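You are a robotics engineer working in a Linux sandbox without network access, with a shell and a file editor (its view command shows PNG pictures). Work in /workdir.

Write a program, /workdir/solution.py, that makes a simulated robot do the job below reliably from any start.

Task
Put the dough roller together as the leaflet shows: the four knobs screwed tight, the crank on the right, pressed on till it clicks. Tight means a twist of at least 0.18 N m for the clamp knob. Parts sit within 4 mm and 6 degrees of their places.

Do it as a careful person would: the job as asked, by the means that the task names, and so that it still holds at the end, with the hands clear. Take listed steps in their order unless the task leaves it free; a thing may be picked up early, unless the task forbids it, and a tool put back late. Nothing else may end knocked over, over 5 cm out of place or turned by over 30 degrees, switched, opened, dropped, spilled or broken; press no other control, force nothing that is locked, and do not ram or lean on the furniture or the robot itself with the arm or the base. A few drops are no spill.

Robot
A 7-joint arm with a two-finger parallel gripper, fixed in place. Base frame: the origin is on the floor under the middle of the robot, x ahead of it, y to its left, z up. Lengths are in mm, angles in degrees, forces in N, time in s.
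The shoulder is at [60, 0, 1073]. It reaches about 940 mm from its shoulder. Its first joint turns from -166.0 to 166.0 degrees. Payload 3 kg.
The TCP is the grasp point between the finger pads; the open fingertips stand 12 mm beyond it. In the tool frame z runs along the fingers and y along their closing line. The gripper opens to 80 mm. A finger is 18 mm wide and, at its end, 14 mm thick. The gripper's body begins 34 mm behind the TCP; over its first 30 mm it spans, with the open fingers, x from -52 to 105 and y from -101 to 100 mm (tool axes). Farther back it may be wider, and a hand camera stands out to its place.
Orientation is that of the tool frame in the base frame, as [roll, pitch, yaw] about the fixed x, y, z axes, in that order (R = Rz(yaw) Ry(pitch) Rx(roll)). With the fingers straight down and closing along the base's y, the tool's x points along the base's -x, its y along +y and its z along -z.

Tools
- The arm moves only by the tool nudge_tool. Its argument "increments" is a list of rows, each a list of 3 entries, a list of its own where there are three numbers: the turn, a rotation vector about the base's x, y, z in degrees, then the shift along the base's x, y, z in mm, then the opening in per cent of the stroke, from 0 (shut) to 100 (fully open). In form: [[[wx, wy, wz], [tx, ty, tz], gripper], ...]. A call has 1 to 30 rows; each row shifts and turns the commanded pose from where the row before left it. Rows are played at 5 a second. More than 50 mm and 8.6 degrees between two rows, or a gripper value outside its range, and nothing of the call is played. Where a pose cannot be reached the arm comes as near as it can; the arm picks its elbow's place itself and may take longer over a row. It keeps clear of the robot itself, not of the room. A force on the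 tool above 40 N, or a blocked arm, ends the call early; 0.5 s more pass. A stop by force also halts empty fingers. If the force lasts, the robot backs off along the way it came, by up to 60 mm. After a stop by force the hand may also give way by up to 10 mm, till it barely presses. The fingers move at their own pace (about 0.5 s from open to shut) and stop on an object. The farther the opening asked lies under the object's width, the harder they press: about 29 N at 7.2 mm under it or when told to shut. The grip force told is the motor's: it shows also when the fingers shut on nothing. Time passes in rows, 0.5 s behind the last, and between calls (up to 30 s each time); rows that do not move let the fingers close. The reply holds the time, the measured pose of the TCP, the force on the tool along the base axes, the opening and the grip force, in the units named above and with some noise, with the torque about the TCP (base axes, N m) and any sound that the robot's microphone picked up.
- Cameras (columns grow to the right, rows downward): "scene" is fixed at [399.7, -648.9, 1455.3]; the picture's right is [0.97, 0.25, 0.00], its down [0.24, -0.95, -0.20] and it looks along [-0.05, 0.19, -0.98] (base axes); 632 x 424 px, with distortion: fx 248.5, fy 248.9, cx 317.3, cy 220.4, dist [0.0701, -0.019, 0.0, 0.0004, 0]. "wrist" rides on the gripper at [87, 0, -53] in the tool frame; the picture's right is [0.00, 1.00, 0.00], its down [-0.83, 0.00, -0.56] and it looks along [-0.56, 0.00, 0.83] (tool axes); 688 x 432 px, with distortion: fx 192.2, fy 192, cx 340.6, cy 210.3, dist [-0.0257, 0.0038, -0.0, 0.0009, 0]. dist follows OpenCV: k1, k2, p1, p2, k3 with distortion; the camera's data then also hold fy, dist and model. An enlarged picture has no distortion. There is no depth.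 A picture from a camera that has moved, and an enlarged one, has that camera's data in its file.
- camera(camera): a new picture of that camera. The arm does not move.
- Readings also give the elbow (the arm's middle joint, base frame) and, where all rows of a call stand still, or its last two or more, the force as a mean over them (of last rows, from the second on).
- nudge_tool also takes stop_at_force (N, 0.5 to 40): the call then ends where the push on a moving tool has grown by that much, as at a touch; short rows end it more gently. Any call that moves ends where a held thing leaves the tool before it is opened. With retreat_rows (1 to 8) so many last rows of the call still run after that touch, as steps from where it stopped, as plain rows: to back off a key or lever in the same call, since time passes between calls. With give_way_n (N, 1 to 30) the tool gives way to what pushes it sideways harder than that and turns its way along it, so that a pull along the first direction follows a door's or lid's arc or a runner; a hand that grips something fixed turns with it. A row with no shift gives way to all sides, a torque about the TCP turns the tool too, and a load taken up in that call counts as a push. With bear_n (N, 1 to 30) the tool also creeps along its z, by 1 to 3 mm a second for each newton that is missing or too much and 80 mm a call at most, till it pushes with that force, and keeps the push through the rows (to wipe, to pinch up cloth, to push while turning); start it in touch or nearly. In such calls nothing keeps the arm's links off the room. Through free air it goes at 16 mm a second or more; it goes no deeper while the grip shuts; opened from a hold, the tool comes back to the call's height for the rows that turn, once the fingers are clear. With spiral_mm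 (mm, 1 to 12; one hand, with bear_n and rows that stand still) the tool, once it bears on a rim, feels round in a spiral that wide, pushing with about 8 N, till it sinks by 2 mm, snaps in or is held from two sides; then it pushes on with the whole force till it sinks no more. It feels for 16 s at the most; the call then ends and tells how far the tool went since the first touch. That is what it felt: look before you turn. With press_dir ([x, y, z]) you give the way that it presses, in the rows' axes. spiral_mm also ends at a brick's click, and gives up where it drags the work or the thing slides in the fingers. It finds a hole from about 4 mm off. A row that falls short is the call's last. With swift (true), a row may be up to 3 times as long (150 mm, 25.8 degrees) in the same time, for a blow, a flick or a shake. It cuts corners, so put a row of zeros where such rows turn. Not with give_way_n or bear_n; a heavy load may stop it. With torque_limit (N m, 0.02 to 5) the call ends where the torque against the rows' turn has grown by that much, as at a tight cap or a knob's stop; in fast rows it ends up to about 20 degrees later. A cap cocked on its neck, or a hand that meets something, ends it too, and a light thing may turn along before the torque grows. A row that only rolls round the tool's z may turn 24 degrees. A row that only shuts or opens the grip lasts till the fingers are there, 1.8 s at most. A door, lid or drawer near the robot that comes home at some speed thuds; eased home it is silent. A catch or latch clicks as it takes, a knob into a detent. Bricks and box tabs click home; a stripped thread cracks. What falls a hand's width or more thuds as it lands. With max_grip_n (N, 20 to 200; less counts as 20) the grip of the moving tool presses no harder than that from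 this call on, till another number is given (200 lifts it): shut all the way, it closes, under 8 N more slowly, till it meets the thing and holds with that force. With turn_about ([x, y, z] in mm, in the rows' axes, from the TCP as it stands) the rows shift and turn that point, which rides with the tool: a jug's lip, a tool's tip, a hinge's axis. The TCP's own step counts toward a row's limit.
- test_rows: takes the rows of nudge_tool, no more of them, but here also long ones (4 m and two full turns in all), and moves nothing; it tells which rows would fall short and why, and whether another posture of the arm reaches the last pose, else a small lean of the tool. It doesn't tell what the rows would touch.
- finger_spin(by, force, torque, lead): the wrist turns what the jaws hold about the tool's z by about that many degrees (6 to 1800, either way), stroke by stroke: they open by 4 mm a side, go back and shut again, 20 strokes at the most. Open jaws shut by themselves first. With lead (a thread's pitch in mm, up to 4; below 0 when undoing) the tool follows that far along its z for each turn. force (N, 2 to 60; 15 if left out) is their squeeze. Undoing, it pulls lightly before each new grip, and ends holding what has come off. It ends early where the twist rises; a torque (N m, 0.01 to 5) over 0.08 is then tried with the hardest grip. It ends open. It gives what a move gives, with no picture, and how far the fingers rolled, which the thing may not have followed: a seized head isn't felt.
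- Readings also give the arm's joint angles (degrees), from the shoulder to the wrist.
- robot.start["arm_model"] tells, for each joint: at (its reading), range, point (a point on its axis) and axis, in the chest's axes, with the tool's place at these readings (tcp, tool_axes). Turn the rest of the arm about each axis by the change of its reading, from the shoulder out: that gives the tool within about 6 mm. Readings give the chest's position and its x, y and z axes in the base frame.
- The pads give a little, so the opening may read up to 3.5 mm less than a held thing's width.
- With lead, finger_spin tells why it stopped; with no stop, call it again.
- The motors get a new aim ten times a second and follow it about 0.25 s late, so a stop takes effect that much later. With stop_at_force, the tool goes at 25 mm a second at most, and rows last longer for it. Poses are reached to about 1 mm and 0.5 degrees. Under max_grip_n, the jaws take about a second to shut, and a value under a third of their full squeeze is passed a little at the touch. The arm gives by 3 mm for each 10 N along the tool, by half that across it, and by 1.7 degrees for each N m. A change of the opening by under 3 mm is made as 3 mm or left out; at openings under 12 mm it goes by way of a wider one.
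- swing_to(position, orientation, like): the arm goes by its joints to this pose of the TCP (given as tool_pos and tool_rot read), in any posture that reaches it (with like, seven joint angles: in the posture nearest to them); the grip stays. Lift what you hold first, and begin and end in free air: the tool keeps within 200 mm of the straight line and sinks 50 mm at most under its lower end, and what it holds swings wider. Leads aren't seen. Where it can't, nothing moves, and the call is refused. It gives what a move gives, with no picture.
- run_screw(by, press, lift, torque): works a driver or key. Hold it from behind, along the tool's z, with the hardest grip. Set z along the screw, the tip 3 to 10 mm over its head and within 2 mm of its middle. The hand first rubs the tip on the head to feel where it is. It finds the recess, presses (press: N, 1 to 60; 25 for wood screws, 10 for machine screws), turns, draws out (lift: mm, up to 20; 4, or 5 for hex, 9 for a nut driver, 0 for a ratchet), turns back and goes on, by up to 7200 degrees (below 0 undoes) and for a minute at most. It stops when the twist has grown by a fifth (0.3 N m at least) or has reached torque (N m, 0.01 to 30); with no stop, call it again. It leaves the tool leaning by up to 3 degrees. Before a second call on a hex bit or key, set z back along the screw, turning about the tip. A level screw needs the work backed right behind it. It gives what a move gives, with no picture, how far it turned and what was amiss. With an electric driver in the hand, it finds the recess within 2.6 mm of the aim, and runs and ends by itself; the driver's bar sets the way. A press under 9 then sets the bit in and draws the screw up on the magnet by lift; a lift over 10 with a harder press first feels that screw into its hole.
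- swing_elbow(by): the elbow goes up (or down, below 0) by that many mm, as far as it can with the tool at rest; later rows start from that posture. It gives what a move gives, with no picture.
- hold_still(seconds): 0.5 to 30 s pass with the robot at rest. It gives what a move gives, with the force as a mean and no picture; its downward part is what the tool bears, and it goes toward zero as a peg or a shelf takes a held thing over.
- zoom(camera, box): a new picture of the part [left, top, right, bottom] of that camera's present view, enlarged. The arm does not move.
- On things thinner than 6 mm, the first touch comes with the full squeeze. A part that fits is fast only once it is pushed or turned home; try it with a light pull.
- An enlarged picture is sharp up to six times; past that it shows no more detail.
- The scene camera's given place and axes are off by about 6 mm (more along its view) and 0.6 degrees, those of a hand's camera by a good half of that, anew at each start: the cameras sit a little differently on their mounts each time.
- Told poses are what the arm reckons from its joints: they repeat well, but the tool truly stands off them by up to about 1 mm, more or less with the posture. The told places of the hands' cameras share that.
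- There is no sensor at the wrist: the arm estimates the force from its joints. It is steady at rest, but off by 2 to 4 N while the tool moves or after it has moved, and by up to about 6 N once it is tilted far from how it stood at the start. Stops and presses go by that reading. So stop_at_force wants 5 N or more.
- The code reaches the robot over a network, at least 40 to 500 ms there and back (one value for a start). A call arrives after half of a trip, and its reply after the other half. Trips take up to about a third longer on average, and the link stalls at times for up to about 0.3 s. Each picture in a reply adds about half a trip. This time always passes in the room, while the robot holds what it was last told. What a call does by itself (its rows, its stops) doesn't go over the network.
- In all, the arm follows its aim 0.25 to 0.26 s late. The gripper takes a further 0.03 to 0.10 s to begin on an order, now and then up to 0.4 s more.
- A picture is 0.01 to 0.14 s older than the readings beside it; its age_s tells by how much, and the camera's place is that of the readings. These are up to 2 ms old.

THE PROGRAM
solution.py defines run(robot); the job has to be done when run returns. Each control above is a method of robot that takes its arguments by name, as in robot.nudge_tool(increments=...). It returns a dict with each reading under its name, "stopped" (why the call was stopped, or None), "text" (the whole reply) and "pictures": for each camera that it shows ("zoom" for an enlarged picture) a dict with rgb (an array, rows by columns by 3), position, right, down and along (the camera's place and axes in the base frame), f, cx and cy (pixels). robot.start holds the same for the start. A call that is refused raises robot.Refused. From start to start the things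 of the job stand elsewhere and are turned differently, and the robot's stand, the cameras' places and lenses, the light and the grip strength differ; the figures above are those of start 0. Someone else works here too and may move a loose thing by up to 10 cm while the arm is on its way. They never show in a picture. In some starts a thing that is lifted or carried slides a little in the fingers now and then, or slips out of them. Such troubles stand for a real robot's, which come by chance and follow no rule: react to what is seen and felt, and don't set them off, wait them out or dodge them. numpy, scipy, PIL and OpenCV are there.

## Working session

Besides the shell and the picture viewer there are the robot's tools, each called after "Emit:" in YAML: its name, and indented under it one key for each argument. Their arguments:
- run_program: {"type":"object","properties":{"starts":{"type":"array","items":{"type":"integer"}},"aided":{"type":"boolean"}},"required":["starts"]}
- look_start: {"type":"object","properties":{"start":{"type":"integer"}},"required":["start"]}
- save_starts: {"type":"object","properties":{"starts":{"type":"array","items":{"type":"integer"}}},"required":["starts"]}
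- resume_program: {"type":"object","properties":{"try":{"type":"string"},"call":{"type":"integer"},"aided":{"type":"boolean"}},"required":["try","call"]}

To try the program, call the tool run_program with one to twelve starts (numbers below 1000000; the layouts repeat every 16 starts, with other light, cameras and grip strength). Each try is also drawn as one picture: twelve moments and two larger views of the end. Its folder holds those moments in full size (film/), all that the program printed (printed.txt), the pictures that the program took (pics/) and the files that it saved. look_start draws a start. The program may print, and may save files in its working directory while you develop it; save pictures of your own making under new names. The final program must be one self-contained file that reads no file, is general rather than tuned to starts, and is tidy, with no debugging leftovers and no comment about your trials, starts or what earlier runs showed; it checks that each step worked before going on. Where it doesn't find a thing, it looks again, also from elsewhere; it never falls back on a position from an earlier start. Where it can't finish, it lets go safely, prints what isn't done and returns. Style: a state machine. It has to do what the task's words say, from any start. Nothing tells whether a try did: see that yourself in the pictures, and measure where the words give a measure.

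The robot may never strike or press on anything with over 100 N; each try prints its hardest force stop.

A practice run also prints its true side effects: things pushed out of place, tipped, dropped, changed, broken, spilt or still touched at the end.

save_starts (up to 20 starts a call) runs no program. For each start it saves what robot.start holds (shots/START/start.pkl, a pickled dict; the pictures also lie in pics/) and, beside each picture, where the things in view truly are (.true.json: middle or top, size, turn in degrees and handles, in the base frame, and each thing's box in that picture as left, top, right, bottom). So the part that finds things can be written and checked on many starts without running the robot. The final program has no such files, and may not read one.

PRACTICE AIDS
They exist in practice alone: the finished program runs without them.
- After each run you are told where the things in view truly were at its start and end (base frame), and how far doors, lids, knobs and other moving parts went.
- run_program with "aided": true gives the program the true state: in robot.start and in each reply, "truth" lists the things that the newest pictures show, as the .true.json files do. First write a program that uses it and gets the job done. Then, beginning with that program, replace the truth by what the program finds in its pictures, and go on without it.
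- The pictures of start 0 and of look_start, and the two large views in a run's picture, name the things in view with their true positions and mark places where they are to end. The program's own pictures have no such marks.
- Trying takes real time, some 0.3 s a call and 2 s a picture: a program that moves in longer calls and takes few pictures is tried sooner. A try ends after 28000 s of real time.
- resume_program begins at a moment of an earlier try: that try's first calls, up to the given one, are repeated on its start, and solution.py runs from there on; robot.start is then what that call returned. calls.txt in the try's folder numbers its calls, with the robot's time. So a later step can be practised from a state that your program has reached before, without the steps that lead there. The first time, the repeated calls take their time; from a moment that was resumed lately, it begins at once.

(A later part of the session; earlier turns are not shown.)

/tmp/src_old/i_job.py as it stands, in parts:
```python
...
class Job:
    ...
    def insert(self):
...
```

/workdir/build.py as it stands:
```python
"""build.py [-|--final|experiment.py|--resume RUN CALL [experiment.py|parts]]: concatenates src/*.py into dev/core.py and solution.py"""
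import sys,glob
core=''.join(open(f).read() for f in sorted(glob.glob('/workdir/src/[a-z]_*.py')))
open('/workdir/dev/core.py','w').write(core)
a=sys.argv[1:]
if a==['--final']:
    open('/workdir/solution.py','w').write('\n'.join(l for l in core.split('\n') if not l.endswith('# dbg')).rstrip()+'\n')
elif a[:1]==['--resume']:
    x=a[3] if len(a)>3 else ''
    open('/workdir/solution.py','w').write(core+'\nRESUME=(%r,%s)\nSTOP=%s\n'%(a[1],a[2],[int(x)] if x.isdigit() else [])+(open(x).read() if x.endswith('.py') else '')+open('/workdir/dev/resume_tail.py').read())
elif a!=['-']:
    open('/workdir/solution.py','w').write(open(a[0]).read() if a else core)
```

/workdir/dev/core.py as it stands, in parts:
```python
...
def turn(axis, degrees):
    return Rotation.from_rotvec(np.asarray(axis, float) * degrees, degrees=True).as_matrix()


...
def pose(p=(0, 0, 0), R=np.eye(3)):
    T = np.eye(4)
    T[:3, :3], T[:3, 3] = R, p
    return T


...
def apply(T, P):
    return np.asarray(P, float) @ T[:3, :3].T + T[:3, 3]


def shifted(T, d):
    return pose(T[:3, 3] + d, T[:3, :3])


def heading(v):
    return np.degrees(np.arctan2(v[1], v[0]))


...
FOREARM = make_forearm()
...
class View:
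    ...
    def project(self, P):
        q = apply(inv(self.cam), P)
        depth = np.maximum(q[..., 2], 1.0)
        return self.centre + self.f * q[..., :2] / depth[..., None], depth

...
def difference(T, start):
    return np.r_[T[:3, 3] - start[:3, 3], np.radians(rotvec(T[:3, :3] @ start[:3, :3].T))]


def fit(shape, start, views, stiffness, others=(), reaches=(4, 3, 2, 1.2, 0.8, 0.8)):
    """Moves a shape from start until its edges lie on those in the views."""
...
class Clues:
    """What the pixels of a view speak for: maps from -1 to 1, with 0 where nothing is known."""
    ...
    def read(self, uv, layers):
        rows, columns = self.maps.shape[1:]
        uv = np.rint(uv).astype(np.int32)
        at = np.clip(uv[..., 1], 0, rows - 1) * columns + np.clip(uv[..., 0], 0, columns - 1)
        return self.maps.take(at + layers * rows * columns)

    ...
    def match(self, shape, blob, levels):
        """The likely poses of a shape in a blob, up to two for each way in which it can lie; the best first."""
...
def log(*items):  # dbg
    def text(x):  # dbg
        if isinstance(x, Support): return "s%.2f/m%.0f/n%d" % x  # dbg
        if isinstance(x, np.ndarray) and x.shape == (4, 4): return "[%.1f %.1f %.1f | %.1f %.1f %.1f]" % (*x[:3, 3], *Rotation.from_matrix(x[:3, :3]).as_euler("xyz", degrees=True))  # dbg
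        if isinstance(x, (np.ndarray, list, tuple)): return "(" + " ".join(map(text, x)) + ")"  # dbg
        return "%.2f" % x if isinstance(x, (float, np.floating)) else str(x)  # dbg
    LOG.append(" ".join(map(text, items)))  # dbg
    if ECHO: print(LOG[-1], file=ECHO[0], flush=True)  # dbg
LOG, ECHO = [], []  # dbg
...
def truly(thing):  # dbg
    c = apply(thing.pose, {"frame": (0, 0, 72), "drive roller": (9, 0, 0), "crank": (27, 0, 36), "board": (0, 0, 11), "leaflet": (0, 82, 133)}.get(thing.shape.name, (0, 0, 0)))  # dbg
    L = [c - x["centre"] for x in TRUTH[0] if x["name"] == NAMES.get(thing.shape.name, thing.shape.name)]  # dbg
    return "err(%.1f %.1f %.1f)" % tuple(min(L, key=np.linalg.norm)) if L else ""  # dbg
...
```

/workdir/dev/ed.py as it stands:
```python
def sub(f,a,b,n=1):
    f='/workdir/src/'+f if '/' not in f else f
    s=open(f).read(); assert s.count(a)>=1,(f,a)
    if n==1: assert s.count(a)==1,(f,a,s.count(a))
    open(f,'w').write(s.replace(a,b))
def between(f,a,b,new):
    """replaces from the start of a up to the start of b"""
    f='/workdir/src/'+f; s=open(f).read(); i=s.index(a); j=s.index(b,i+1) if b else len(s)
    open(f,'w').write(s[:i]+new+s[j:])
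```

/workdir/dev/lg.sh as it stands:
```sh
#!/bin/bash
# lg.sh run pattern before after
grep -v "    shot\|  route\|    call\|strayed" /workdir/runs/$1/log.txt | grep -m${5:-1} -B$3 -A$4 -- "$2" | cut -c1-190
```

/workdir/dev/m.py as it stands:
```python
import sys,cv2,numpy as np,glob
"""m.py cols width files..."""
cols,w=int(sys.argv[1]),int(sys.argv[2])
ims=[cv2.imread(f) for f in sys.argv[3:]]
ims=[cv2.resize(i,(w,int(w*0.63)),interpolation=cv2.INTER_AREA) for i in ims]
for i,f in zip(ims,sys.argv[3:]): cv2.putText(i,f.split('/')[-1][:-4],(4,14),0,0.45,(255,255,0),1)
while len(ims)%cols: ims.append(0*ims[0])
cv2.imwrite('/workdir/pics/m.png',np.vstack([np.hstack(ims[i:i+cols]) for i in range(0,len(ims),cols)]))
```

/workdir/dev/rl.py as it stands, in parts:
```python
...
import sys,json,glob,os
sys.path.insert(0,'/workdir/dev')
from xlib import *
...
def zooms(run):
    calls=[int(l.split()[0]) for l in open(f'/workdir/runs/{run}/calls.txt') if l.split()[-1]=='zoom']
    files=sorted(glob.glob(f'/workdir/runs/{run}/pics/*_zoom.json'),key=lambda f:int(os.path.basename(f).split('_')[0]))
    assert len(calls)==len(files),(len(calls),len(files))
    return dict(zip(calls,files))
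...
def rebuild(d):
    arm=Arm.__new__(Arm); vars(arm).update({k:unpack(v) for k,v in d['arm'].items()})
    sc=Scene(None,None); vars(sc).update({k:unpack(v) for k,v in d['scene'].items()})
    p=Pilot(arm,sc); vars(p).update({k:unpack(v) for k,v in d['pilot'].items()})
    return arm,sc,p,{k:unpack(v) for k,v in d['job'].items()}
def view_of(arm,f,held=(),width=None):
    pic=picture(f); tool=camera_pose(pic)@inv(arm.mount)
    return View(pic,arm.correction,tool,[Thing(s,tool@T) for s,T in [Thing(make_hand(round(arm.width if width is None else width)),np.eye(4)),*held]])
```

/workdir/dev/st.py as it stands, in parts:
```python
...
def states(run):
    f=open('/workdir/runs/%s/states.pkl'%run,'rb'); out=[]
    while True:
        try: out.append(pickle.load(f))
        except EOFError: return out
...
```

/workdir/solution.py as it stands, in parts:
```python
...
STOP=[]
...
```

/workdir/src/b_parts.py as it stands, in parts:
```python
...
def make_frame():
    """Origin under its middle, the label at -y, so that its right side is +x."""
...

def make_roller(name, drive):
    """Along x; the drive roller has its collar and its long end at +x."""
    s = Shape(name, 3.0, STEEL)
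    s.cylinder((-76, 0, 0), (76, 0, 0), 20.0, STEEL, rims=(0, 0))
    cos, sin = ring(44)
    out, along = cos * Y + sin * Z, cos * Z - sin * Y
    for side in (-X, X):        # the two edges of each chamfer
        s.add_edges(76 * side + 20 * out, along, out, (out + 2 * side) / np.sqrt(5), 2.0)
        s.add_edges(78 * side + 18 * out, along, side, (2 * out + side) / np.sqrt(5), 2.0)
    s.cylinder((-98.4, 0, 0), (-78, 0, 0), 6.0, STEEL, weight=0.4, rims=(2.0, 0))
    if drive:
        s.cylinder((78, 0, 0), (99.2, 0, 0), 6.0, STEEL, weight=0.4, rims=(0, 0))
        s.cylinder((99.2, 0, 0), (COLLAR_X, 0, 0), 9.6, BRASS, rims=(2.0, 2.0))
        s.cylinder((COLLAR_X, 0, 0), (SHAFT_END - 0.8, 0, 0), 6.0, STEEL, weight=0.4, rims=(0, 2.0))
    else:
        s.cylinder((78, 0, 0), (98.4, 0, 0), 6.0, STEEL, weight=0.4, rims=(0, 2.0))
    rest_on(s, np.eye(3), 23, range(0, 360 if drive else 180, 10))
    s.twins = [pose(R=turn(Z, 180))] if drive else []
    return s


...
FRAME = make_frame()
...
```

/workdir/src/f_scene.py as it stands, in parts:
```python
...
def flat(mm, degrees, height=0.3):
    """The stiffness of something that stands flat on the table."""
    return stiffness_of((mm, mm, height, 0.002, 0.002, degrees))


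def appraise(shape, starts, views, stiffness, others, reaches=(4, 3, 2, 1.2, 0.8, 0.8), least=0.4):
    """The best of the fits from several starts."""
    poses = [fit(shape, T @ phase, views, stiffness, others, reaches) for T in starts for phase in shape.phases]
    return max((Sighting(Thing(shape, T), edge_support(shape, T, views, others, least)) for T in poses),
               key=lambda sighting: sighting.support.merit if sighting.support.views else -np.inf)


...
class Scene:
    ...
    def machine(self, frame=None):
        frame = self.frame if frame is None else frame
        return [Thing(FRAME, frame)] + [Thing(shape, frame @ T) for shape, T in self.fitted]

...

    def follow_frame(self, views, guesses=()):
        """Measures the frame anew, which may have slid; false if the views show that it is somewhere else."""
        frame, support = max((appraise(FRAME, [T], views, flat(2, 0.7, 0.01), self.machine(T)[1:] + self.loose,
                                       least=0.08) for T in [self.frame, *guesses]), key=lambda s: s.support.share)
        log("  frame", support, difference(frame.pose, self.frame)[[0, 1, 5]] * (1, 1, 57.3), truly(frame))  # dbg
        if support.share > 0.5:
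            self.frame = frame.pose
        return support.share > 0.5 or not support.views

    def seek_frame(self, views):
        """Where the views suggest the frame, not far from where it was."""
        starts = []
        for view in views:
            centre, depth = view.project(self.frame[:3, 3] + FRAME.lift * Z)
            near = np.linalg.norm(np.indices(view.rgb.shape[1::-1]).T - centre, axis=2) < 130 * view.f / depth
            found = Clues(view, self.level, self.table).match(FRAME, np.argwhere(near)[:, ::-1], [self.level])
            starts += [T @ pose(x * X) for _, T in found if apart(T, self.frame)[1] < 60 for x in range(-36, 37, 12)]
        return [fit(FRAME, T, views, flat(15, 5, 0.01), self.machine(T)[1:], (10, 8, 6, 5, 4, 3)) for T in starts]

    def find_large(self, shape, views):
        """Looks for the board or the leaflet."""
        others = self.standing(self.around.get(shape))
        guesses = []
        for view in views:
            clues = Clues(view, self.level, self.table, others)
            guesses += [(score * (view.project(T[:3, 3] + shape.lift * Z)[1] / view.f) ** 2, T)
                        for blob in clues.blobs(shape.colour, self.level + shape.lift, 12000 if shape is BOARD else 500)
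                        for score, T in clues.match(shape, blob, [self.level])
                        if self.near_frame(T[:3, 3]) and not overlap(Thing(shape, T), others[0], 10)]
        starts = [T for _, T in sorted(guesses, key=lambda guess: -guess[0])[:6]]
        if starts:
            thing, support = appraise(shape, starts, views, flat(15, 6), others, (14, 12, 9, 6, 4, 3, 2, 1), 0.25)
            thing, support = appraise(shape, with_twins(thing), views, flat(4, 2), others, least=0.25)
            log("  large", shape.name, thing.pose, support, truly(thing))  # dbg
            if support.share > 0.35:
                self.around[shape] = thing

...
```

```bash
cd /workdir && python3 dev/m.py 2 560 runs/038_start26/s049_refind.jpg runs/038_start26/s050_refind.jpg; grep -n -B6 -A3 "shot 49 refind" runs/038_start26/log.txt | cut -c1-120; grep -c zoom runs/038_start26/calls.txt; ls runs/038_start26/pics/*zoom.json | wc -l; head -3 runs/038_start26/calls.txt; cat dev/st.py
```

```text
445-  route up 86.19 down 0.00 to [219.1 453.0 944.2 | 179.9 -0.5 -130.4]
446-  frame s0.03/m-365/n1 (0.65 0.76 -0.07) err(-60.0 -70.1 0.2)
447-    shot 48 moved
448-  route up 0.00 down 0.00 to [480.6 372.7 1062.8 | -180.0 -10.0 -138.6]
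449-  route up 0.00 down 0.00 to [165.2 551.9 1062.8 | -180.0 -10.0 -100.9]
450-  frame s0.08/m-734/n2 (-0.88 -0.59 -0.35) err(-61.5 -71.4 0.2)
451:    shot 49 refind
452-    shot 50 refind
453-SETBACK the frame isn't where it was
454-STATE recover 764.00 cpu 28 wall 962
137
104
1 1.1 s hold_still
2 1.4 s zoom
3 1.7 s zoom
import sys,pickle,numpy as np
np.set_printoptions(precision=1,suppress=True,linewidth=200)
def states(run):
    f=open('/workdir/runs/%s/states.pkl'%run,'rb'); out=[]
    while True:
        try: out.append(pickle.load(f))
        except EOFError: return out
if __name__=='__main__':
    for c,n,d in states(sys.argv[1]):
        if int(sys.argv[2])<=c<=int(sys.argv[3]): a=d['arm']; print(c,n,a['tool'][:3,3],a['tool'][:3,2].round(2).tolist(),a['joints'],a['width'])
```

View /workdir/pics/m.png

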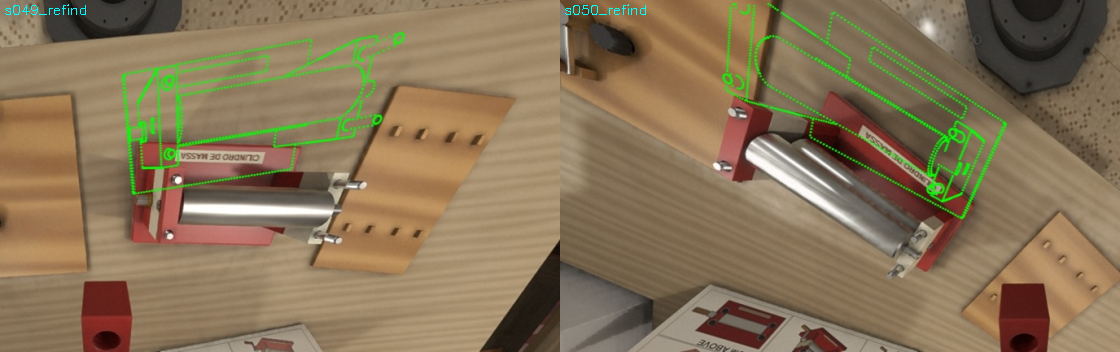

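```bash
cd /workdir && cat > /tmp/e.py <<'EOF'
import sys; sys.path.insert(0,'/workdir/dev')
from ed import *
sub('b_parts.py','''def make_roller(name, drive):''','''def make_machine(parts, yaw):
    """The frame and the parts on it as one shape to search for, headed about so."""
    s = make_frame()
    for shape, T in parts:
        s.boxes += [np.sort(apply(T, box), axis=0) for box in shape.boxes]
        s.cylinders += [(apply(T, a), apply(T, b), radius) for a, b, radius in shape.cylinders]
        P, N, rest = np.hsplit(shape.skin, (3, 6))
        s.skin = np.vstack([s.skin, np.c_[apply(T, P), N @ T[:3, :3].T, rest]])
    s.rests = [(turn(Z, yaw), 0, range(-48, 49, 12))]
    return s


def make_roller(name, drive):''')
between('f_scene.py','    def follow_frame(self','    def find_large','''    def follow_frame(self, views, guesses=()):
        """Measures the frame anew, which may have slid; false if the views show that it is somewhere else."""
        starts = [self.frame, *(self.frame @ pose(mm * X) for mm in (-5, 5)), *guesses]
        found = [appraise(FRAME, [T], views, flat(2, 0.7, 0.01), self.machine(T)[1:] + self.loose, least=0.08)
                 for T in starts]
        frame, support = max(found, key=lambda s: s.support.share + 0.04 * (s is found[0]))
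        log("  frame", support, difference(frame.pose, self.frame)[[0, 1, 5]] * (1, 1, 57.3), truly(frame), [s.support.share for s in found[:3]])  # dbg
        if support.share > 0.5:
            self.frame = frame.pose
        return support.share > 0.5 or not found[0].support.views

    def seek_frame(self, views):
        """Where the views suggest the frame, not far from where it was."""
        shape, starts = make_machine(self.fitted, heading(self.frame[:3, 0])), []
        for view in views:
            centre, depth = view.project(self.frame[:3, 3] + FRAME.lift * Z)
            near = np.linalg.norm(np.indices(view.rgb.shape[1::-1]).T - centre, axis=2) < 150 * view.f / depth
            found = Clues(view, self.level, self.table).match(shape, np.argwhere(near)[:, ::-1], [self.level])
            starts += [T @ pose(mm * X) for _, T in found for mm in range(-24, 25, 12)]
        return [fit(FRAME, T, views, flat(15, 5, 0.01), self.machine(T)[1:], (10, 8, 6, 5, 4, 3)) for T in starts]

''')
EOF
python3 /tmp/e.py; python3 build.py -; cat > dev/t_seek.py <<'EOF'
from rl import *
import time
def zooms2(run):
    calls=[int(l.split()[0]) for l in open(f'/workdir/runs/{run}/calls.txt') if l.split()[-1]=='zoom']
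    files=sorted(glob.glob(f'/workdir/runs/{run}/pics/*_zoom.json'),key=lambda f:int(os.path.basename(f).split('_')[0]))
    return dict(zip(calls[-len(files):],files))
for run in ('035_start26','036_start26','037_start26','038_start26'):
    Zs=zooms2(run); S=states(run); L=open(f'/workdir/runs/{run}/log.txt').read()
    chunks=L.split('STATE ')[1:]; n=0
    for (c,name,d),(c2,_,d2),ch in zip(S,S[1:],chunks):
        if 'refind' in ch and name=='carry':
            arm,sc,p,j=rebuild(d); _,sc2,p2,_=rebuild(d2)
            if 'SHIFTED' in ch:
                w=ch.split('SHIFTED')[1].split('\n')[0].replace('(',' ').replace(')',' ').split(); w=list(map(float,w))
                sc.frame=shifted(sc.frame,(w[0],w[1],0))@pose(R=turn(Z,w[2]))
            elif n>1: continue
            n+=1
            views=[view_of(arm,Zs[k],[p2.held]) for k in sorted(Zs) if c<k<=c2][-2:]
            t=time.time(); ok=sc.follow_frame(views,sc.seek_frame(views))
            print(run,c,len(sc.fitted),ok,sc.frame[:2,3].round(1),round(heading(sc.frame[:3,0]),1),core.LOG[-1][:30],'%.1fs'%(time.time()-t))
EOF
cd dev && python3 t_seek.py
```

```text
035_start26 133 2 True [346.8 466.3] -50.5   frame s0.90/m981/n2 (-79.94  1.5s
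035_start26 146 2 True [347.  466.4] -50.5   frame s0.89/m974/n2 (-79.75  1.5s
036_start26 133 2 True [346.9 466.3] -50.5   frame s0.89/m968/n2 (-79.85  1.5s
036_start26 185 3 True [347. 466.] -50.4   frame s0.88/m588/n2 (39.89 - 1.3s
037_start26 133 2 True [347.1 465.8] -50.5   frame s0.87/m1066/n2 (80.34  1.0s
037_start26 211 3 True [346.9 466.5] -50.5   frame s0.85/m643/n2 (39.67 - 1.4s
038_start26 133 2 True [347.1 465.9] -50.5   frame s0.83/m835/n2 (-69.67  1.5s
038_start26 185 3 True [346.9 466.5] -50.5   frame s0.90/m810/n2 (-12.49  1.5s
038_start26 517 5 True [347.2 465.6] -50.5   frame s0.87/m863/n2 (60.82 6 1.0s
```

```bash
cd /workdir && python3 build.py && cat > dev/sum.sh <<'EOF'
#!/bin/bash
# sum.sh runprefix: setbacks, stops and bugs of a batch
for d in /workdir/runs/$1_*; do echo "== $(basename $d) $(grep -c 'feel (' $d/log.txt) feels, $(grep -c 'STATE put_down' $d/log.txt) put_down, $(grep -c 'STATE search' $d/log.txt) search"; grep "SETBACK\|BUG\|FOREARM\|HEARD\|refused" $d/log.txt | grep -v "heard: snap" | cut -c1-130; grep -B6 "  STOP" $d/log.txt | grep "STATE" | sed 's/^/  stop in /'; done
EOF
chmod +x dev/sum.sh
```

```text
(no output)
```

Emit:
run_program:
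  starts: [32,33,34,35,36,37,38,39]
  aided: true

```text
start 32: the program ran to its end; ended at 1380 s after 585 calls; force stops 1, the hardest at 40 N; side effects: none; picture: runs/039_start32/film.png
truly, at the start (base frame, mm): roller frame middle [440.0, -440.0, 812.0], turned -34.0 degrees; drive roller middle [698.0, -292.0, 768.0], turned -124.0 degrees; plain roller middle [735.0, -221.0, 768.0], turned -124.0 degrees; tall bearing block middle [345.0, -602.0, 769.0], turned 80.0 degrees; top bearing block middle [274.0, -528.0, 758.0], turned -141.0 degrees; tall bearing block middle [352.0, -728.0, 769.0], turned 115.0 degrees; top bearing block middle [225.0, -552.0, 758.0], turned -105.0 degrees; clamp knob middle [197.0, -602.0, 758.0], turned -135.0 degrees; clamp knob middle [159.0, -640.0, 758.0], turned -135.0 degrees; clamp knob middle [273.0, -651.0, 758.0], turned -180.0 degrees; clamp knob middle [200.0, -681.0, 758.0], turned -135.0 degrees; crank middle [241.0, -718.0, 759.0], turned 149.0 degrees; parts board middle [283.0, -651.0, 751.0], turned -135.0 degrees
truly, at the end (base frame, mm): roller frame middle [440.0, -440.0, 812.0], turned -34.0 degrees; drive roller middle [446.0, -445.0, 815.0], turned 56.0 degrees; plain roller middle [440.0, -441.0, 857.0], turned 56.0 degrees; tall bearing block middle [367.0, -391.0, 836.0], turned 146.0 degrees; top bearing block middle [512.0, -490.0, 867.0], turned 146.0 degrees; tall bearing block middle [513.0, -490.0, 836.0], turned -34.0 degrees; top bearing block middle [367.0, -390.0, 867.0], turned -34.0 degrees; clamp knob middle [352.0, -413.0, 887.0], turned 48.0 degrees; clamp knob middle [497.0, -512.0, 887.0], turned -125.0 degrees; clamp knob middle [528.0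, -467.0, 887.0], turned 98.0 degrees; clamp knob middle [382.0, -368.0, 887.0], turned -84.0 degrees; crank middle [556.0, -515.0, 788.0], turned 56.0 degrees; parts board middle [283.0, -651.0, 751.0], turned -135.0 degrees; leaflet middle [841.0, -607.0, 873.0], turned -135.0 degrees
truly, parts that move: kitchen light switch slides from 0 (shut) to 4 (open) mm: -0 at the start, -0 to -0 on the way, -0 at the end
Setback: the top block isn't home
Setback: the knob has moved
Setback: the knob didn't catch the thread
The dough roller is assembled.
cpu 83 wall 2172

start 33: the program ran to its end; ended at 1468 s after 545 calls; force stops 0; side effects: none; picture: runs/039_start33/film.png
truly, at the start (base frame, mm): roller frame middle [153.0, 430.0, 812.0], turned -19.0 degrees; drive roller middle [-148.0, 499.0, 768.0], turned 15.0 degrees; plain roller middle [-223.0, 470.0, 768.0], turned 15.0 degrees; tall bearing block middle [388.0, 593.0, 761.0], turned 84.0 degrees; top bearing block middle [443.0, 505.0, 758.0], turned 25.0 degrees; tall bearing block middle [338.0, 481.0, 769.0], turned 143.0 degrees; top bearing block middle [384.0, 381.0, 758.0], turned 167.0 degrees; clamp knob middle [446.0, 358.0, 758.0], turned 4.0 degrees; clamp knob middle [513.0, 341.0, 758.0], turned -72.0 degrees; clamp knob middle [438.0, 431.0, 758.0], turned -95.0 degrees; clamp knob middle [496.0, 420.0, 758.0], turned 4.0 degrees; crank middle [532.0, 549.0, 752.0], turned 135.0 degrees; parts board middle [413.0, 451.0, 751.0], turned 4.0 degrees
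truly, at the end (base frame, mm): roller frame middle [152.0, 430.0, 812.0], turned -19.0 degrees; drive roller middle [159.0, 428.0, 815.0], turned 71.0 degrees; plain roller middle [151.0, 431.0, 857.0], turned -109.0 degrees; tall bearing block middle [235.0, 402.0, 836.0], turned 161.0 degrees; top bearing block middle [235.0, 402.0, 867.0], turned 161.0 degrees; tall bearing block middle [69.0, 458.0, 836.0], turned 161.0 degrees; top bearing block middle [69.0, 458.0, 867.0], turned 161.0 degrees; clamp knob middle [60.0, 432.0, 887.0], turned -31.0 degrees; clamp knob middle [227.0, 376.0, 887.0], turned 66.0 degrees; clamp knob middle [244.0, 427.0, 887.0], turned -46.0 degrees; clamp knob middle [77.0, 484.0, 887.0], turned 31.0 degrees; crank middle [284.0, 390.0, 788.0], turned 71.0 degrees; leaflet middle [43.0, 839.0, 873.0], turned -2.0 degrees; parts board middle [413.0, 451.0, 751.0], turned 4.0 degrees
truly, parts that move: kitchen light switch slides from 0 (shut) to 4 (open) mm: -0 at the start, -0 to -0 on the way, -0 at the end
Setback: the tall block has slipped out of the fingers
The dough roller is assembled.
cpu 81 wall 2244

start 34: the program ran to its end; ended at 1446 s after 570 calls; force stops 0; side effects: none; picture: runs/039_start34/film.png
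truly, at the start (base frame, mm): roller frame middle [440.0, 429.0, 812.0], turned -48.0 degrees; drive roller middle [312.0, 633.0, 768.0], turned -42.0 degrees; plain roller middle [246.0, 679.0, 768.0], turned -42.0 degrees; tall bearing block middle [745.0, 264.0, 769.0], turned -44.0 degrees; top bearing block middle [587.0, 262.0, 758.0], turned -45.0 degrees; tall bearing block middle [774.0, 368.0, 766.0], turned -15.0 degrees; top bearing block middle [645.0, 327.0, 758.0], turned -95.0 degrees; clamp knob middle [640.0, 134.0, 758.0], turned -126.0 degrees; clamp knob middle [708.0, 130.0, 758.0], turned -91.0 degrees; clamp knob middle [699.0, 283.0, 758.0], turned -82.0 degrees; clamp knob middle [759.0, 147.0, 750.0], turned 48.0 degrees; crank middle [808.0, 252.0, 759.0], turned -127.0 degrees; parts board middle [686.0, 248.0, 751.0], turned -45.0 degrees
truly, at the end (base frame, mm): roller frame middle [439.0, 428.0, 812.0], turned -48.0 degrees; drive roller middle [444.0, 422.0, 815.0], turned 42.0 degrees; plain roller middle [440.0, 427.0, 857.0], turned -138.0 degrees; tall bearing block middle [380.0, 493.0, 836.0], turned 133.0 degrees; top bearing block middle [498.0, 362.0, 867.0], turned 133.0 degrees; tall bearing block middle [499.0, 362.0, 836.0], turned -48.0 degrees; top bearing block middle [380.0, 493.0, 867.0], turned 132.0 degrees; clamp knob middle [518.0, 380.0, 887.0], turned -10.0 degrees; clamp knob middle [478.0, 344.0, 887.0], turned 180.0 degrees; clamp knob middle [401.0, 511.0, 887.0], turned -73.0 degrees; clamp knob middle [360.0, 475.0, 887.0], turned 52.0 degrees; crank middle [534.0, 327.0, 788.0], turned 42.0 degrees; leaflet middle [749.0, 740.0, 873.0], turned -45.0 degrees; roller cradle middle [283.0, 659.0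, 747.0], turned -42.0 degrees; parts board middle [686.0, 248.0, 751.0], turned -45.0 degrees
truly, parts that move: kitchen light switch slides from 0 (shut) to 4 (open) mm: -0 at the start, -0 to -0 on the way, -0 at the end
Setback: the top block has moved
Setback: the top block isn't home
Setback: the knob didn't catch the thread
The dough roller is assembled.
cpu 90 wall 2189

start 35: the program ran to its end; ended at 1337 s after 521 calls; force stops 0; side effects: none; picture: runs/039_start35/film.png
truly, at the start (base frame, mm): roller frame middle [559.0, 29.0, 812.0], turned 114.0 degrees; drive roller middle [601.0, 306.0, 768.0], turned -86.0 degrees; plain roller middle [586.0, 386.0, 768.0], turned -86.0 degrees; tall bearing block middle [761.0, -219.0, 765.0], turned 142.0 degrees; top bearing block middle [550.0, -180.0, 758.0], turned -90.0 degrees; tall bearing block middle [701.0, -295.0, 769.0], turned 83.0 degrees; top bearing block middle [570.0, -239.0, 758.0], turned -75.0 degrees; clamp knob middle [515.0, -286.0, 758.0], turned -90.0 degrees; clamp knob middle [515.0, -340.0, 758.0], turned -90.0 degrees; clamp knob middle [573.0, -286.0, 758.0], turned -90.0 degrees; clamp knob middle [573.0, -340.0, 758.0], turned -90.0 degrees; crank middle [727.0, -359.0, 755.0], turned -122.0 degrees
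truly, at the end (base frame, mm): roller frame middle [557.0, 29.0, 812.0], turned 114.0 degrees; drive roller middle [554.0, 35.0, 815.0], turned -156.0 degrees; plain roller middle [557.0, 29.0, 857.0], turned 24.0 degrees; tall bearing block middle [522.0, 108.0, 836.0], turned 114.0 degrees; top bearing block middle [522.0, 109.0, 867.0], turned -66.0 degrees; tall bearing block middle [594.0, -52.0, 836.0], turned 114.0 degrees; top bearing block middle [594.0, -51.0, 867.0], turned -65.0 degrees; clamp knob middle [546.0, 120.0, 887.0], turned -154.0 degrees; clamp knob middle [618.0, -41.0, 887.0], turned -62.0 degrees; clamp knob middle [497.0, 98.0, 887.0], turned -52.0 degrees; clamp knob middle [569.0, -63.0, 887.0], turned 161.0 degrees; crank middle [500.0, 154.0, 788.0], turned -156.0 degrees; leaflet middle [996.0, 69.0, 873.0], turned -84.0 degrees; parts board middle [610.0, -260.0, 751.0], turned -90.0 degrees; roller cradle middle [599.0, 347.0, 747.0], turned -86.0 degrees
The dough roller is assembled.
cpu 79 wall 2125

start 36: the program ran to its end; ended at 1442 s after 527 calls; force stops 0; side effects: none; picture: runs/039_start36/film.png
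truly, at the start (base frame, mm): roller frame middle [359.0, 354.0, 812.0], turned -49.0 degrees; drive roller middle [185.0, 587.0, 768.0], turned -55.0 degrees; plain roller middle [132.0, 648.0, 768.0], turned -55.0 degrees; tall bearing block middle [575.0, 250.0, 769.0], turned 70.0 degrees; top bearing block middle [478.0, 228.0, 758.0], turned -41.0 degrees; tall bearing block middle [652.0, 319.0, 769.0], turned -164.0 degrees; top bearing block middle [520.0, 192.0, 758.0], turned -41.0 degrees; clamp knob middle [544.0, 121.0, 758.0], turned -40.0 degrees; clamp knob middle [577.0, 97.0, 758.0], turned -41.0 degrees; clamp knob middle [586.0, 172.0, 758.0], turned -124.0 degrees; clamp knob middle [661.0, 168.0, 758.0], turned 45.0 degrees; crank middle [674.0, 204.0, 757.0], turned -12.0 degrees; parts board middle [578.0, 221.0, 751.0], turned -41.0 degrees; roller cradle middle [163.0, 621.0, 747.0], turned -55.0 degrees
truly, at the end (base frame, mm): roller frame middle [358.0, 354.0, 812.0], turned -49.0 degrees; drive roller middle [363.0, 348.0, 815.0], turned 41.0 degrees; plain roller middle [358.0, 354.0, 857.0], turned 41.0 degrees; tall bearing block middle [416.0, 287.0, 836.0], turned -49.0 degrees; top bearing block middle [301.0, 421.0, 867.0], turned -49.0 degrees; tall bearing block middle [301.0, 420.0, 836.0], turned -49.0 degrees; top bearing block middle [416.0, 287.0, 867.0], turned 131.0 degrees; clamp knob middle [321.0, 438.0, 887.0], turned 85.0 degrees; clamp knob middle [436.0, 305.0, 887.0], turned 80.0 degrees; clamp knob middle [280.0, 403.0, 887.0], turned 77.0 degrees; clamp knob middle [395.0, 269.0, 887.0], turned -57.0 degrees; crank middle [451.0, 251.0, 788.0], turned 41.0 degrees; parts board middle [578.0, 221.0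, 751.0], turned -41.0 degrees; leaflet middle [566.0, 778.0, 873.0], turned -48.0 degrees
truly, parts that move: kitchen light switch slides from 0 (shut) to 4 (open) mm: -0 at the start, -0 to -0 on the way, -0 at the end
The dough roller is assembled.
cpu 87 wall 2263

start 37: the program ran to its end; ended at 1283 s after 512 calls; force stops 0; side effects: none; picture: runs/039_start37/film.png
truly, at the start (base frame, mm): roller frame middle [620.0, -31.0, 812.0], turned -97.0 degrees; drive roller middle [595.0, 193.0, 768.0], turned -82.0 degrees; plain roller middle [574.0, 271.0, 768.0], turned -82.0 degrees; tall bearing block middle [697.0, -266.0, 769.0], turned -95.0 degrees; top bearing block middle [556.0, -296.0, 758.0], turned -82.0 degrees; tall bearing block middle [658.0, -377.0, 769.0], turned 33.0 degrees; top bearing block middle [618.0, -267.0, 758.0], turned -176.0 degrees; clamp knob middle [509.0, -350.0, 758.0], turned 2.0 degrees; clamp knob middle [515.0, -440.0, 758.0], turned -90.0 degrees; clamp knob middle [573.0, -386.0, 758.0], turned -90.0 degrees; clamp knob middle [625.0, -454.0, 758.0], turned 33.0 degrees; crank middle [720.0, -444.0, 756.0], turned -121.0 degrees; parts board middle [610.0, -360.0, 751.0], turned -90.0 degrees
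truly, at the end (base frame, mm): roller frame middle [620.0, -31.0, 812.0], turned -97.0 degrees; drive roller middle [619.0, -39.0, 815.0], turned -7.0 degrees; plain roller middle [619.0, -32.0, 857.0], turned 173.0 degrees; tall bearing block middle [609.0, -118.0, 836.0], turned -97.0 degrees; top bearing block middle [630.0, 57.0, 867.0], turned -97.0 degrees; tall bearing block middle [630.0, 57.0, 836.0], turned -97.0 degrees; top bearing block middle [609.0, -118.0, 867.0], turned -96.0 degrees; clamp knob middle [603.0, 60.0, 887.0], turned 97.0 degrees; clamp knob middle [657.0, 53.0, 887.0], turned -96.0 degrees; clamp knob middle [636.0, -121.0, 887.0], turned -23.0 degrees; clamp knob middle [583.0, -115.0, 887.0], turned -135.0 degrees; crank middle [607.0, -169.0, 788.0], turned -7.0 degrees; leaflet middle [978.0, -89.0, 873.0], turned -90.0 degrees; roller cradle middle [590.0, 232.0, 747.0], turned -82.0 degrees
The dough roller is assembled.
cpu 74 wall 2128

start 38: the program ran to its end; ended at 1409 s after 532 calls; force stops 0; side effects: none; picture: runs/039_start38/film.png
truly, at the start (base frame, mm): roller frame middle [460.0, -390.0, 812.0], turned -158.0 degrees; drive roller middle [670.0, -260.0, 768.0], turned -133.0 degrees; plain roller middle [717.0, -195.0, 768.0], turned -133.0 degrees; tall bearing block middle [240.0, -657.0, 769.0], turned 40.0 degrees; top bearing block middle [290.0, -530.0, 758.0], turned -96.0 degrees; tall bearing block middle [327.0, -752.0, 765.0], turned 90.0 degrees; top bearing block middle [223.0, -555.0, 758.0], turned -135.0 degrees; clamp knob middle [162.0, -566.0, 758.0], turned -135.0 degrees; clamp knob middle [114.0, -610.0, 758.0], turned -56.0 degrees; clamp knob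 middle [289.0, -637.0, 758.0], turned 106.0 degrees; clamp knob middle [165.0, -646.0, 758.0], turned -135.0 degrees; crank middle [235.0, -709.0, 784.0], turned -45.0 degrees; parts board middle [247.0, -615.0, 751.0], turned -135.0 degrees
truly, at the end (base frame, mm): roller frame middle [460.0, -390.0, 812.0], turned -158.0 degrees; drive roller middle [452.0, -393.0, 815.0], turned -68.0 degrees; plain roller middle [460.0, -390.0, 857.0], turned 112.0 degrees; tall bearing block middle [542.0, -358.0, 836.0], turned -158.0 degrees; top bearing block middle [541.0, -358.0, 867.0], turned 22.0 degrees; tall bearing block middle [378.0, -423.0, 836.0], turned -158.0 degrees; top bearing block middle [378.0, -423.0, 867.0], turned 22.0 degrees; clamp knob middle [368.0, -397.0, 887.0], turned 2.0 degrees; clamp knob middle [531.0, -332.0, 887.0], turned 42.0 degrees; clamp knob middle [551.0, -382.0, 887.0], turned 102.0 degrees; clamp knob middle [388.0, -448.0, 887.0], turned 130.0 degrees; crank middle [331.0, -441.0, 788.0], turned -68.0 degrees; leaflet middle [800.0, -594.0, 873.0], turned -141.0 degrees; roller cradle middle [697.0, -232.0, 747.0], turned -132.0 degrees
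The dough roller is assembled.
cpu 83 wall 2240

start 39: the program ran to its end; ended at 1585 s after 639 calls; force stops 0; side effects: none; picture: runs/039_start39/film.png
truly, at the start (base frame, mm): roller frame middle [519.0, -430.0, 812.0], turned 51.0 degrees; drive roller middle [735.0, -265.0, 768.0], turned -140.0 degrees; plain roller middle [790.0, -206.0, 768.0], turned -140.0 degrees; tall bearing block middle [421.0, -605.0, 769.0], turned -56.0 degrees; top bearing block middle [368.0, -552.0, 758.0], turned -135.0 degrees; tall bearing block middle [488.0, -748.0, 748.0], turned -136.0 degrees; top bearing block middle [329.0, -590.0, 758.0], turned -135.0 degrees; clamp knob middle [268.0, -602.0, 758.0], turned -135.0 degrees; clamp knob middle [202.0, -638.0, 758.0], turned -16.0 degrees; clamp knob middle [309.0, -643.0, 758.0], turned -135.0 degrees; clamp knob middle [237.0, -707.0, 750.0], turned -57.0 degrees; crank middle [301.0, -778.0, 752.0], turned -11.0 degrees; parts board middle [354.0, -651.0, 751.0], turned -135.0 degrees
truly, at the end (base frame, mm): roller frame middle [519.0, -430.0, 812.0], turned 51.0 degrees; drive roller middle [524.0, -424.0, 815.0], turned 141.0 degrees; plain roller middle [519.0, -430.0, 857.0], turned -39.0 degrees; tall bearing block middle [574.0, -361.0, 836.0], turned -129.0 degrees; top bearing block middle [574.0, -361.0, 867.0], turned 51.0 degrees; tall bearing block middle [464.0, -498.0, 836.0], turned 50.0 degrees; top bearing block middle [464.0, -498.0, 867.0], turned -130.0 degrees; clamp knob middle [595.0, -378.0, 887.0], turned -36.0 degrees; clamp knob middle [443.0, -481.0, 887.0], turned 8.0 degrees; clamp knob middle [485.0, -515.0, 887.0], turned -81.0 degrees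; clamp knob middle [553.0, -344.0, 887.0], turned 112.0 degrees; crank middle [603.0, -320.0, 788.0], turned 141.0 degrees; leaflet middle [917.0, -633.0, 873.0], turned -143.0 degrees; parts board middle [354.0, -651.0, 751.0], turned -135.0 degrees; roller cradle middle [766.0, -240.0, 747.0], turned -140.0 degrees
truly, parts that move: kitchen light switch slides from 0 (shut) to 4 (open) mm: -0 at the start, -0 to -0 on the way, -0 at the end
Setback: the tall block has slipped out of the fingers
Setback: the top block isn't home
Setback: the crank has slipped out of the fingers
Setback: the crank has slipped out of the fingers
Setback: the crank has moved
The dough roller is assembled.
cpu 96 wall 2297
```

```bash
cd /workdir && dev/sum.sh 039; dev/lg.sh 039_start39 "SETBACK the crank has slipped" 14 62
```

```text
== 039_start32 14 feels, 0 put_down, 1 search
  FOREARM 29.53 (-69.40 34.50 1.40 120.90 -0.50 24.70 -107.30)
SETBACK the top block isn't home
SETBACK the knob has moved
SETBACK the knob didn't catch the thread
  stop in STATE press 409.80 cpu 52 wall 616
== 039_start33 2 feels, 0 put_down, 1 search
  HEARD heard: thud
SETBACK the tall block has slipped out of the fingers
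== 039_start34 3 feels, 0 put_down, 1 search
SETBACK the top block has moved
SETBACK the top block isn't home
SETBACK the knob didn't catch the thread
== 039_start35 1 feels, 0 put_down, 0 search
== 039_start36 5 feels, 0 put_down, 0 search
  FOREARM 28.51 (46.30 26.80 -13.90 138.80 22.50 16.30 -127.30)
== 039_start37 0 feels, 0 put_down, 0 search
  FOREARM 29.81 (-24.70 39.70 -0.80 109.80 0.40 30.80 60.50)
== 039_start38 12 feels, 0 put_down, 0 search
== 039_start39 5 feels, 1 put_down, 4 search
  FOREARM 3.22 (-78.30 81.40 32.70 50.40 -43.90 26.80 -173.20)
  HEARD heard: thud
SETBACK the tall block has slipped out of the fingers
SETBACK the top block isn't home
SETBACK the crank has slipped out of the fingers
  FOREARM 16.35 (-68.10 48.50 3.60 98.80 -28.50 3.30 25.90)
  FOREARM 13.69 (-70.60 59.80 13.90 72.70 -18.10 50.40 33.40)
  HEARD heard: thud
SETBACK the crank has slipped out of the fingers
SETBACK the crank has moved
  FOREARM 14.78 (-60.20 47.40 -1.00 94.60 -1.60 39.40 -42.90)
STATE check 1355.40 cpu 75 wall 2070
  frame s0.97/m315/n1 (-0.29 -0.25 -0.10) err(0.1 0.1 0.3) (0.97 0.95 0.81)
  examined knob s0.84/m101/n2 (0.23 0.20 0.36) 0.19 err(-0.1 -0.2 0.2)
STATE next_step 1363.10 cpu 76 wall 2077
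STATE choose 1363.10 cpu 76 wall 2077
  seen crank [279.9 -738.5 756.3 | 102.7 -8.4 -11.0] s0.84/m320/n2 0.88 err(-0.5 -0.3 0.5)
  grasp 3.39 [56.0 6.9 36.0 | 0.0 60.0 -90.0] 20 32
STATE pick 1374.00 cpu 78 wall 2087
  last look s0.89/m160/n1 (0.36 0.53) err(-0.5 -0.3 0.5) (-68.90 57.20 -2.70 72.90 0.50 30.80 31.90)
  gripped (0.68 0.05 0.33) 18.90 of 20
STATE lift 1394.10 cpu 78 wall 2100
STATE carry 1397.30 cpu 78 wall 2104
  in hand s0.80/m94/n1 s0.83/m104/n1 moved (0.23 -0.11 0.42 -0.58 -0.33 0.08) w 18.90 err(0.6 -0.1 0.8)
STATE put_down 1397.30 cpu 79 wall 2106
SETBACK the crank has slipped out of the fingers
STATE recover 1408.60 cpu 79 wall 2119
  FOREARM 16.35 (-68.10 48.50 3.60 98.80 -28.50 3.30 25.90)
STATE next_step 1411.90 cpu 79 wall 2121
STATE search 1411.90 cpu 79 wall 2121
  seen crank [359.2 -611.9 760.2 | 90.6 1.7 4.9] s0.76/m241/n2 0.88 err(0.1 -0.5 0.1)
STATE choose 1420.70 cpu 81 wall 2130
  seen crank [359.1 -611.8 760.0 | 90.3 1.7 4.9] s0.78/m257/n2 0.84 err(0.1 -0.4 0.0)
  grasp 1.92 [56.0 6.0 40.0 | 90.0 90.0 0.0] 20 32
STATE pick 1431.60 cpu 83 wall 2140
  last look s0.91/m183/n1 (0.42 0.24) err(0.1 -0.4 0.0) (-71.10 53.00 14.60 74.80 -16.00 55.10 32.40)
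  gripped (0.23 0.03 -0.33) 18.90 of 20
STATE lift 1449.40 cpu 83 wall 2153
  FOREARM 13.69 (-70.60 59.80 13.90 72.70 -18.10 50.40 33.40)
STATE carry 1452.60 cpu 83 wall 2156
  in hand s0.88/m145/n1 s0.88/m145/n1 moved (0.38 -0.04 -0.68 -0.09 0.08 0.05) w 18.90 err(-0.4 0.1 1.4)
  insertion 0.61 [103.0 0.0 74.5 | 90.0 15.0 90.0] 0 [565.7 -283.6 805.7 | -164.9 0.1 -128.8]
  HEARD heard: thud
SETBACK the crank has slipped out of the fingers
STATE recover 1456.80 cpu 83 wall 2162
STATE next_step 1457.90 cpu 83 wall 2163
STATE search 1457.90 cpu 83 wall 2163
  seen crank [404.5 -583.0 760.1 | 90.7 1.5 -16.8] s0.72/m202/n2 0.93 err(-0.1 -0.2 -0.0)
STATE choose 1464.80 cpu 86 wall 2170
  seen crank [404.4 -583.2 760.2 | 90.6 2.3 -16.8] s0.78/m252/n2 0.93 err(-0.1 -0.5 -0.3)
  grasp 2.21 [56.0 7.0 42.4 | -90.0 0.0 -180.0] 56.30 68.30
STATE pick 1475.70 cpu 87 wall 2180
  last look s0.03/m-150/n1 (0.37 0.46) err(61.9 -49.5 -0.3) (-55.90 54.80 -3.90 69.70 2.50 57.70 -42.80)
SETBACK the crank has moved
STATE recover 1488.30 cpu 87 wall 2188
STATE next_step 1492.10 cpu 87 wall 2191
STATE search 1492.10 cpu 87 wall 2191
  seen crank [342.0 -533.9 756.9 | 90.4 -1.2 -16.7] s0.80/m247/n2 0.93 err(-0.5 -0.1 -1.8)
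STATE choose 1499.30 cpu 90 wall 2199
  seen crank [341.5 -534.5 760.6 | 90.1 2.0 -16.4] s0.74/m218/n2 0.92 err(-0.8 -0.6 0.6)
  grasp 2.02 [56.0 7.0 42.4 | -90.0 0.0 -180.0] 56.30 76.30
STATE pick 1510.60 cpu 92 wall 2209
  last look s0.85/m143/n1 (0.24 0.52) err(-0.8 -0.6 0.6) (-60.60 40.40 -0.40 95.80 -1.50 45.20 -43.70)
  gripped (0.56 0.12 0.10) 57.40 of 56.30
STATE lift 1530.30 cpu 92 wall 2222
  FOREARM 14.78 (-60.20 47.40 -1.00 94.60 -1.60 39.40 -42.90)
STATE carry 1533.60 cpu 92 wall 2226
  in hand s0.83/m127/n1 s0.83/m127/n1 moved (0.20 -0.63 -0.41 -0.37 0.26 -0.53) w 57.40 err(0.2 -0.7 0.7)
  insertion 0.18 [103.0 0.0 74.5 | 90.0 15.0 90.0] 0 [567.4 -282.3 807.3 | -179.5 -14.7 -39.4]
  frame s0.84/m183/n1 (-0.51 0.07 -0.01) err(-0.4 0.1 0.3) (0.84 0.73 0.59)
STATE align 1542.00 cpu 92 wall 2238
  in hand s0.70/m86/n1 s0.71/m88/n1 moved (-0.38 0.20 4.88 -0.09 -4.62 0.25) w 57.40 err(0.3 0.5 0.9)
  in hand s0.71/m88/n1 s0.72/m96/n1 moved (-0.06 0.00 0.05 0.04 -0.08 0.00) w 57.40 err(0.7 0.7 1.5)
STATE slide_on 1552.80 cpu 93 wall 2252
  entered -4.28 (1.80 0.30 -1.90) None
  fed 0.13 (0.30 -0.30 -2.20) None
STATE click_on 1557.70 cpu 93 wall 2262
  push 3.72 0.28 None False
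  push 1.45 1.46 None False
  HEARD heard: snap
  push -0.04 1.71 None True
STATE release 1562.20 cpu 93 wall 2274
STATE check 1566.60 cpu 93 wall 2281
  frame s0.84/m214/n2 (-0.02 0.22 -0.02) err(-0.4 0.4 0.3) (0.84 0.54 0.58)
  examined crank s0.81/m201/n2 (-1.14 0.00 -0.48) 0.29 err(-0.5 -0.0 -0.2)
STATE next_step 1575.60 cpu 96 wall 2291
STATE finish 1575.60 cpu 96 wall 2291
```

```bash
cd /workdir && for r in 32 34; do dev/lg.sh 039_start$r "SETBACK the knob didn" 9 12; echo; done; grep -h -B12 "top block isn't home" runs/039*/log.txt | grep "examined\|fed\|entered" | cut -c1-120; grep -h "  spun" runs/039*/log.txt runs/032*/log.txt | sed 's/([^)]*)//' | awk '{$1="";$2=int($2/100)*100; print}' | cut -c1-150 | sed 's/[0-9]\.[0-9]*/X/g' | sort | uniq -c | sort -rn | head
```

```text
  in hand s0.77/m34/n1 s0.77/m34/n1 moved (-0.51 -0.01 0.42 -0.02 1.31 -0.33) w 24.50 err(0.1 -1.4 -0.2)
  insertion 0.02 [-88.0 -27.0 146.5 | 0.0 0.0 -120.0] 6.70 [351.5 -414.6 899.5 | -180.0 1.3 -124.1]
  frame s0.90/m287/n1 (-0.02 0.24 -0.01) err(-0.0 -0.6 0.0) (0.90 0.65 0.70)
STATE align 705.30 cpu 64 wall 1095
  in hand s0.54/m9/n1 s0.54/m9/n1 moved (-0.00 -0.01 -0.00 -0.03 -0.01 -0.37) w 24.30 err(-1.0 1.2 0.1)
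STATE start_thread 709.90 cpu 65 wall 1105
  pressed 1.05 (0.99 -0.41 4.05) (-2.20 2.70 11.00) None
  turned 1.15 (1.21 -1.67 4.15) (0.30 -0.60 8.20)
  pulled 3.00 (-1.00 0.50 -0.90)
SETBACK the knob didn't catch the thread
STATE recover 722.20 cpu 65 wall 1132
STATE carry 724.50 cpu 65 wall 1134
  in hand s0.75/m34/n1 s0.75/m35/n1 moved (-4.74 -0.05 -0.51 -0.97 -11.58 7.63) w 25.30 err(-0.2 0.2 0.5)
  insertion 0.19 [88.0 -27.0 146.5 | 0.0 0.0 60.0] 6.70 [500.2 -508.8 899.8 | -179.6 -10.3 55.8]
  frame s0.95/m358/n1 (-0.01 -0.18 -0.06) err(-0.0 -0.8 0.0) (0.95 0.74 0.70)
STATE align 731.20 cpu 66 wall 1147
  in hand s0.84/m46/n1 s0.87/m48/n1 moved (-0.57 -0.10 0.32 -1.67 -0.62 7.72) w 25.30 err(0.4 -0.9 -0.3)
STATE start_thread 738.00 cpu 68 wall 1158
  pressed -0.41 (0.19 0.17 2.59) (-1.30 2.50 3.60) None
  turned -0.81 (-0.42 0.09 2.19) (-3.10 4.50 5.30)
  pulled 0.00 (0.20 -0.40 -4.20)
STATE release 747.60 cpu 68 wall 1180

  in hand s0.79/m39/n1 s0.79/m39/n1 moved (-0.97 -0.14 -0.06 0.09 0.05 -0.17) w 24.90 err(-1.0 0.2 0.4)
  insertion 0.00 [-88.0 -27.0 146.5 | 0.0 0.0 15.0] 6.70 [360.4 474.6 899.1 | 179.9 0.0 -115.6]
  frame s0.98/m303/n1 (0.14 -0.17 0.00) err(0.8 -0.5 0.4) (0.98 0.85 0.87)
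STATE align 1161.00 cpu 81 wall 1760
  in hand s0.79/m37/n1 s0.79/m37/n1 moved (-0.22 -0.04 0.20 0.11 0.08 9.27) w 24.10 err(0.2 0.7 -0.1)
STATE start_thread 1168.70 cpu 82 wall 1771
  pressed 0.86 (0.89 0.74 3.86) (0.30 -0.20 7.80) None
  turned 0.86 (1.08 0.32 3.86) (7.70 -0.90 4.30)
  pulled 3.40 (5.10 -1.20 -0.70)
SETBACK the knob didn't catch the thread
STATE recover 1181.60 cpu 82 wall 1795
STATE carry 1184.40 cpu 82 wall 1799
  in hand s0.57/m14/n1 s0.63/m19/n1 moved (-2.88 0.02 -0.87 0.81 -12.17 -8.08) w 24.40 err(-0.1 0.3 0.1)
  insertion 0.27 [-88.0 -27.0 146.5 | 0.0 0.0 120.0] 6.70 [363.4 474.3 899.1 | 179.8 -12.1 -11.0]
  frame s0.89/m159/n1 (-0.26 -0.17 0.05) err(-0.4 -0.7 0.4) (0.89 0.57 0.64)
STATE align 1193.50 cpu 83 wall 1814
  in hand s0.48/m3/n1 s0.48/m3/n1 moved (-0.02 0.06 -0.01 1.63 -0.26 -7.15) w 24.40 err(0.1 -0.2 0.6)
STATE start_thread 1199.00 cpu 85 wall 1823
  pressed -0.54 (-0.15 0.42 2.46) (0.10 -0.80 4.60) None
  turned -0.84 (0.14 0.09 2.16) (1.30 -1.40 6.30)
  pulled 0.00 (1.10 1.70 -7.10)
STATE release 1209.20 cpu 85 wall 1849

  entered -4.06 (-0.10 0.00 0.00) None
  fed 0.24 (-0.80 -0.50 0.50) None
  examined top block s0.95/m356/n2 (0.40 -0.93 14.83) 1.02 err(-0.1 -0.2 0.3)
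  entered -4.01 (1.10 0.50 -0.40) None
  fed 0.19 (0.80 0.80 -0.40) None
  examined top block s0.96/m360/n2 (-0.25 0.83 14.51) 0.06 err(0.7 0.0 0.4)
  entered -3.73 (0.50 0.80 -1.00) None
  fed -0.13 (-1.10 -0.70 -3.00) None
  examined top block s0.90/m322/n2 (0.51 0.63 15.15) 0.51 err(0.0 0.6 1.0)
     70  0 the twist at the wrist rose to the torque asked for
     33  600 the twist at the wrist rose to the torque asked for
     25  1100 None
     21  900 None
     19  800 the twist at the wrist rose to the torque asked for
     18  1000 None
     12  700 the twist at the wrist rose to the torque asked for
      7  0 None
      1  400 the twist at the wrist rose to the torque asked for
```

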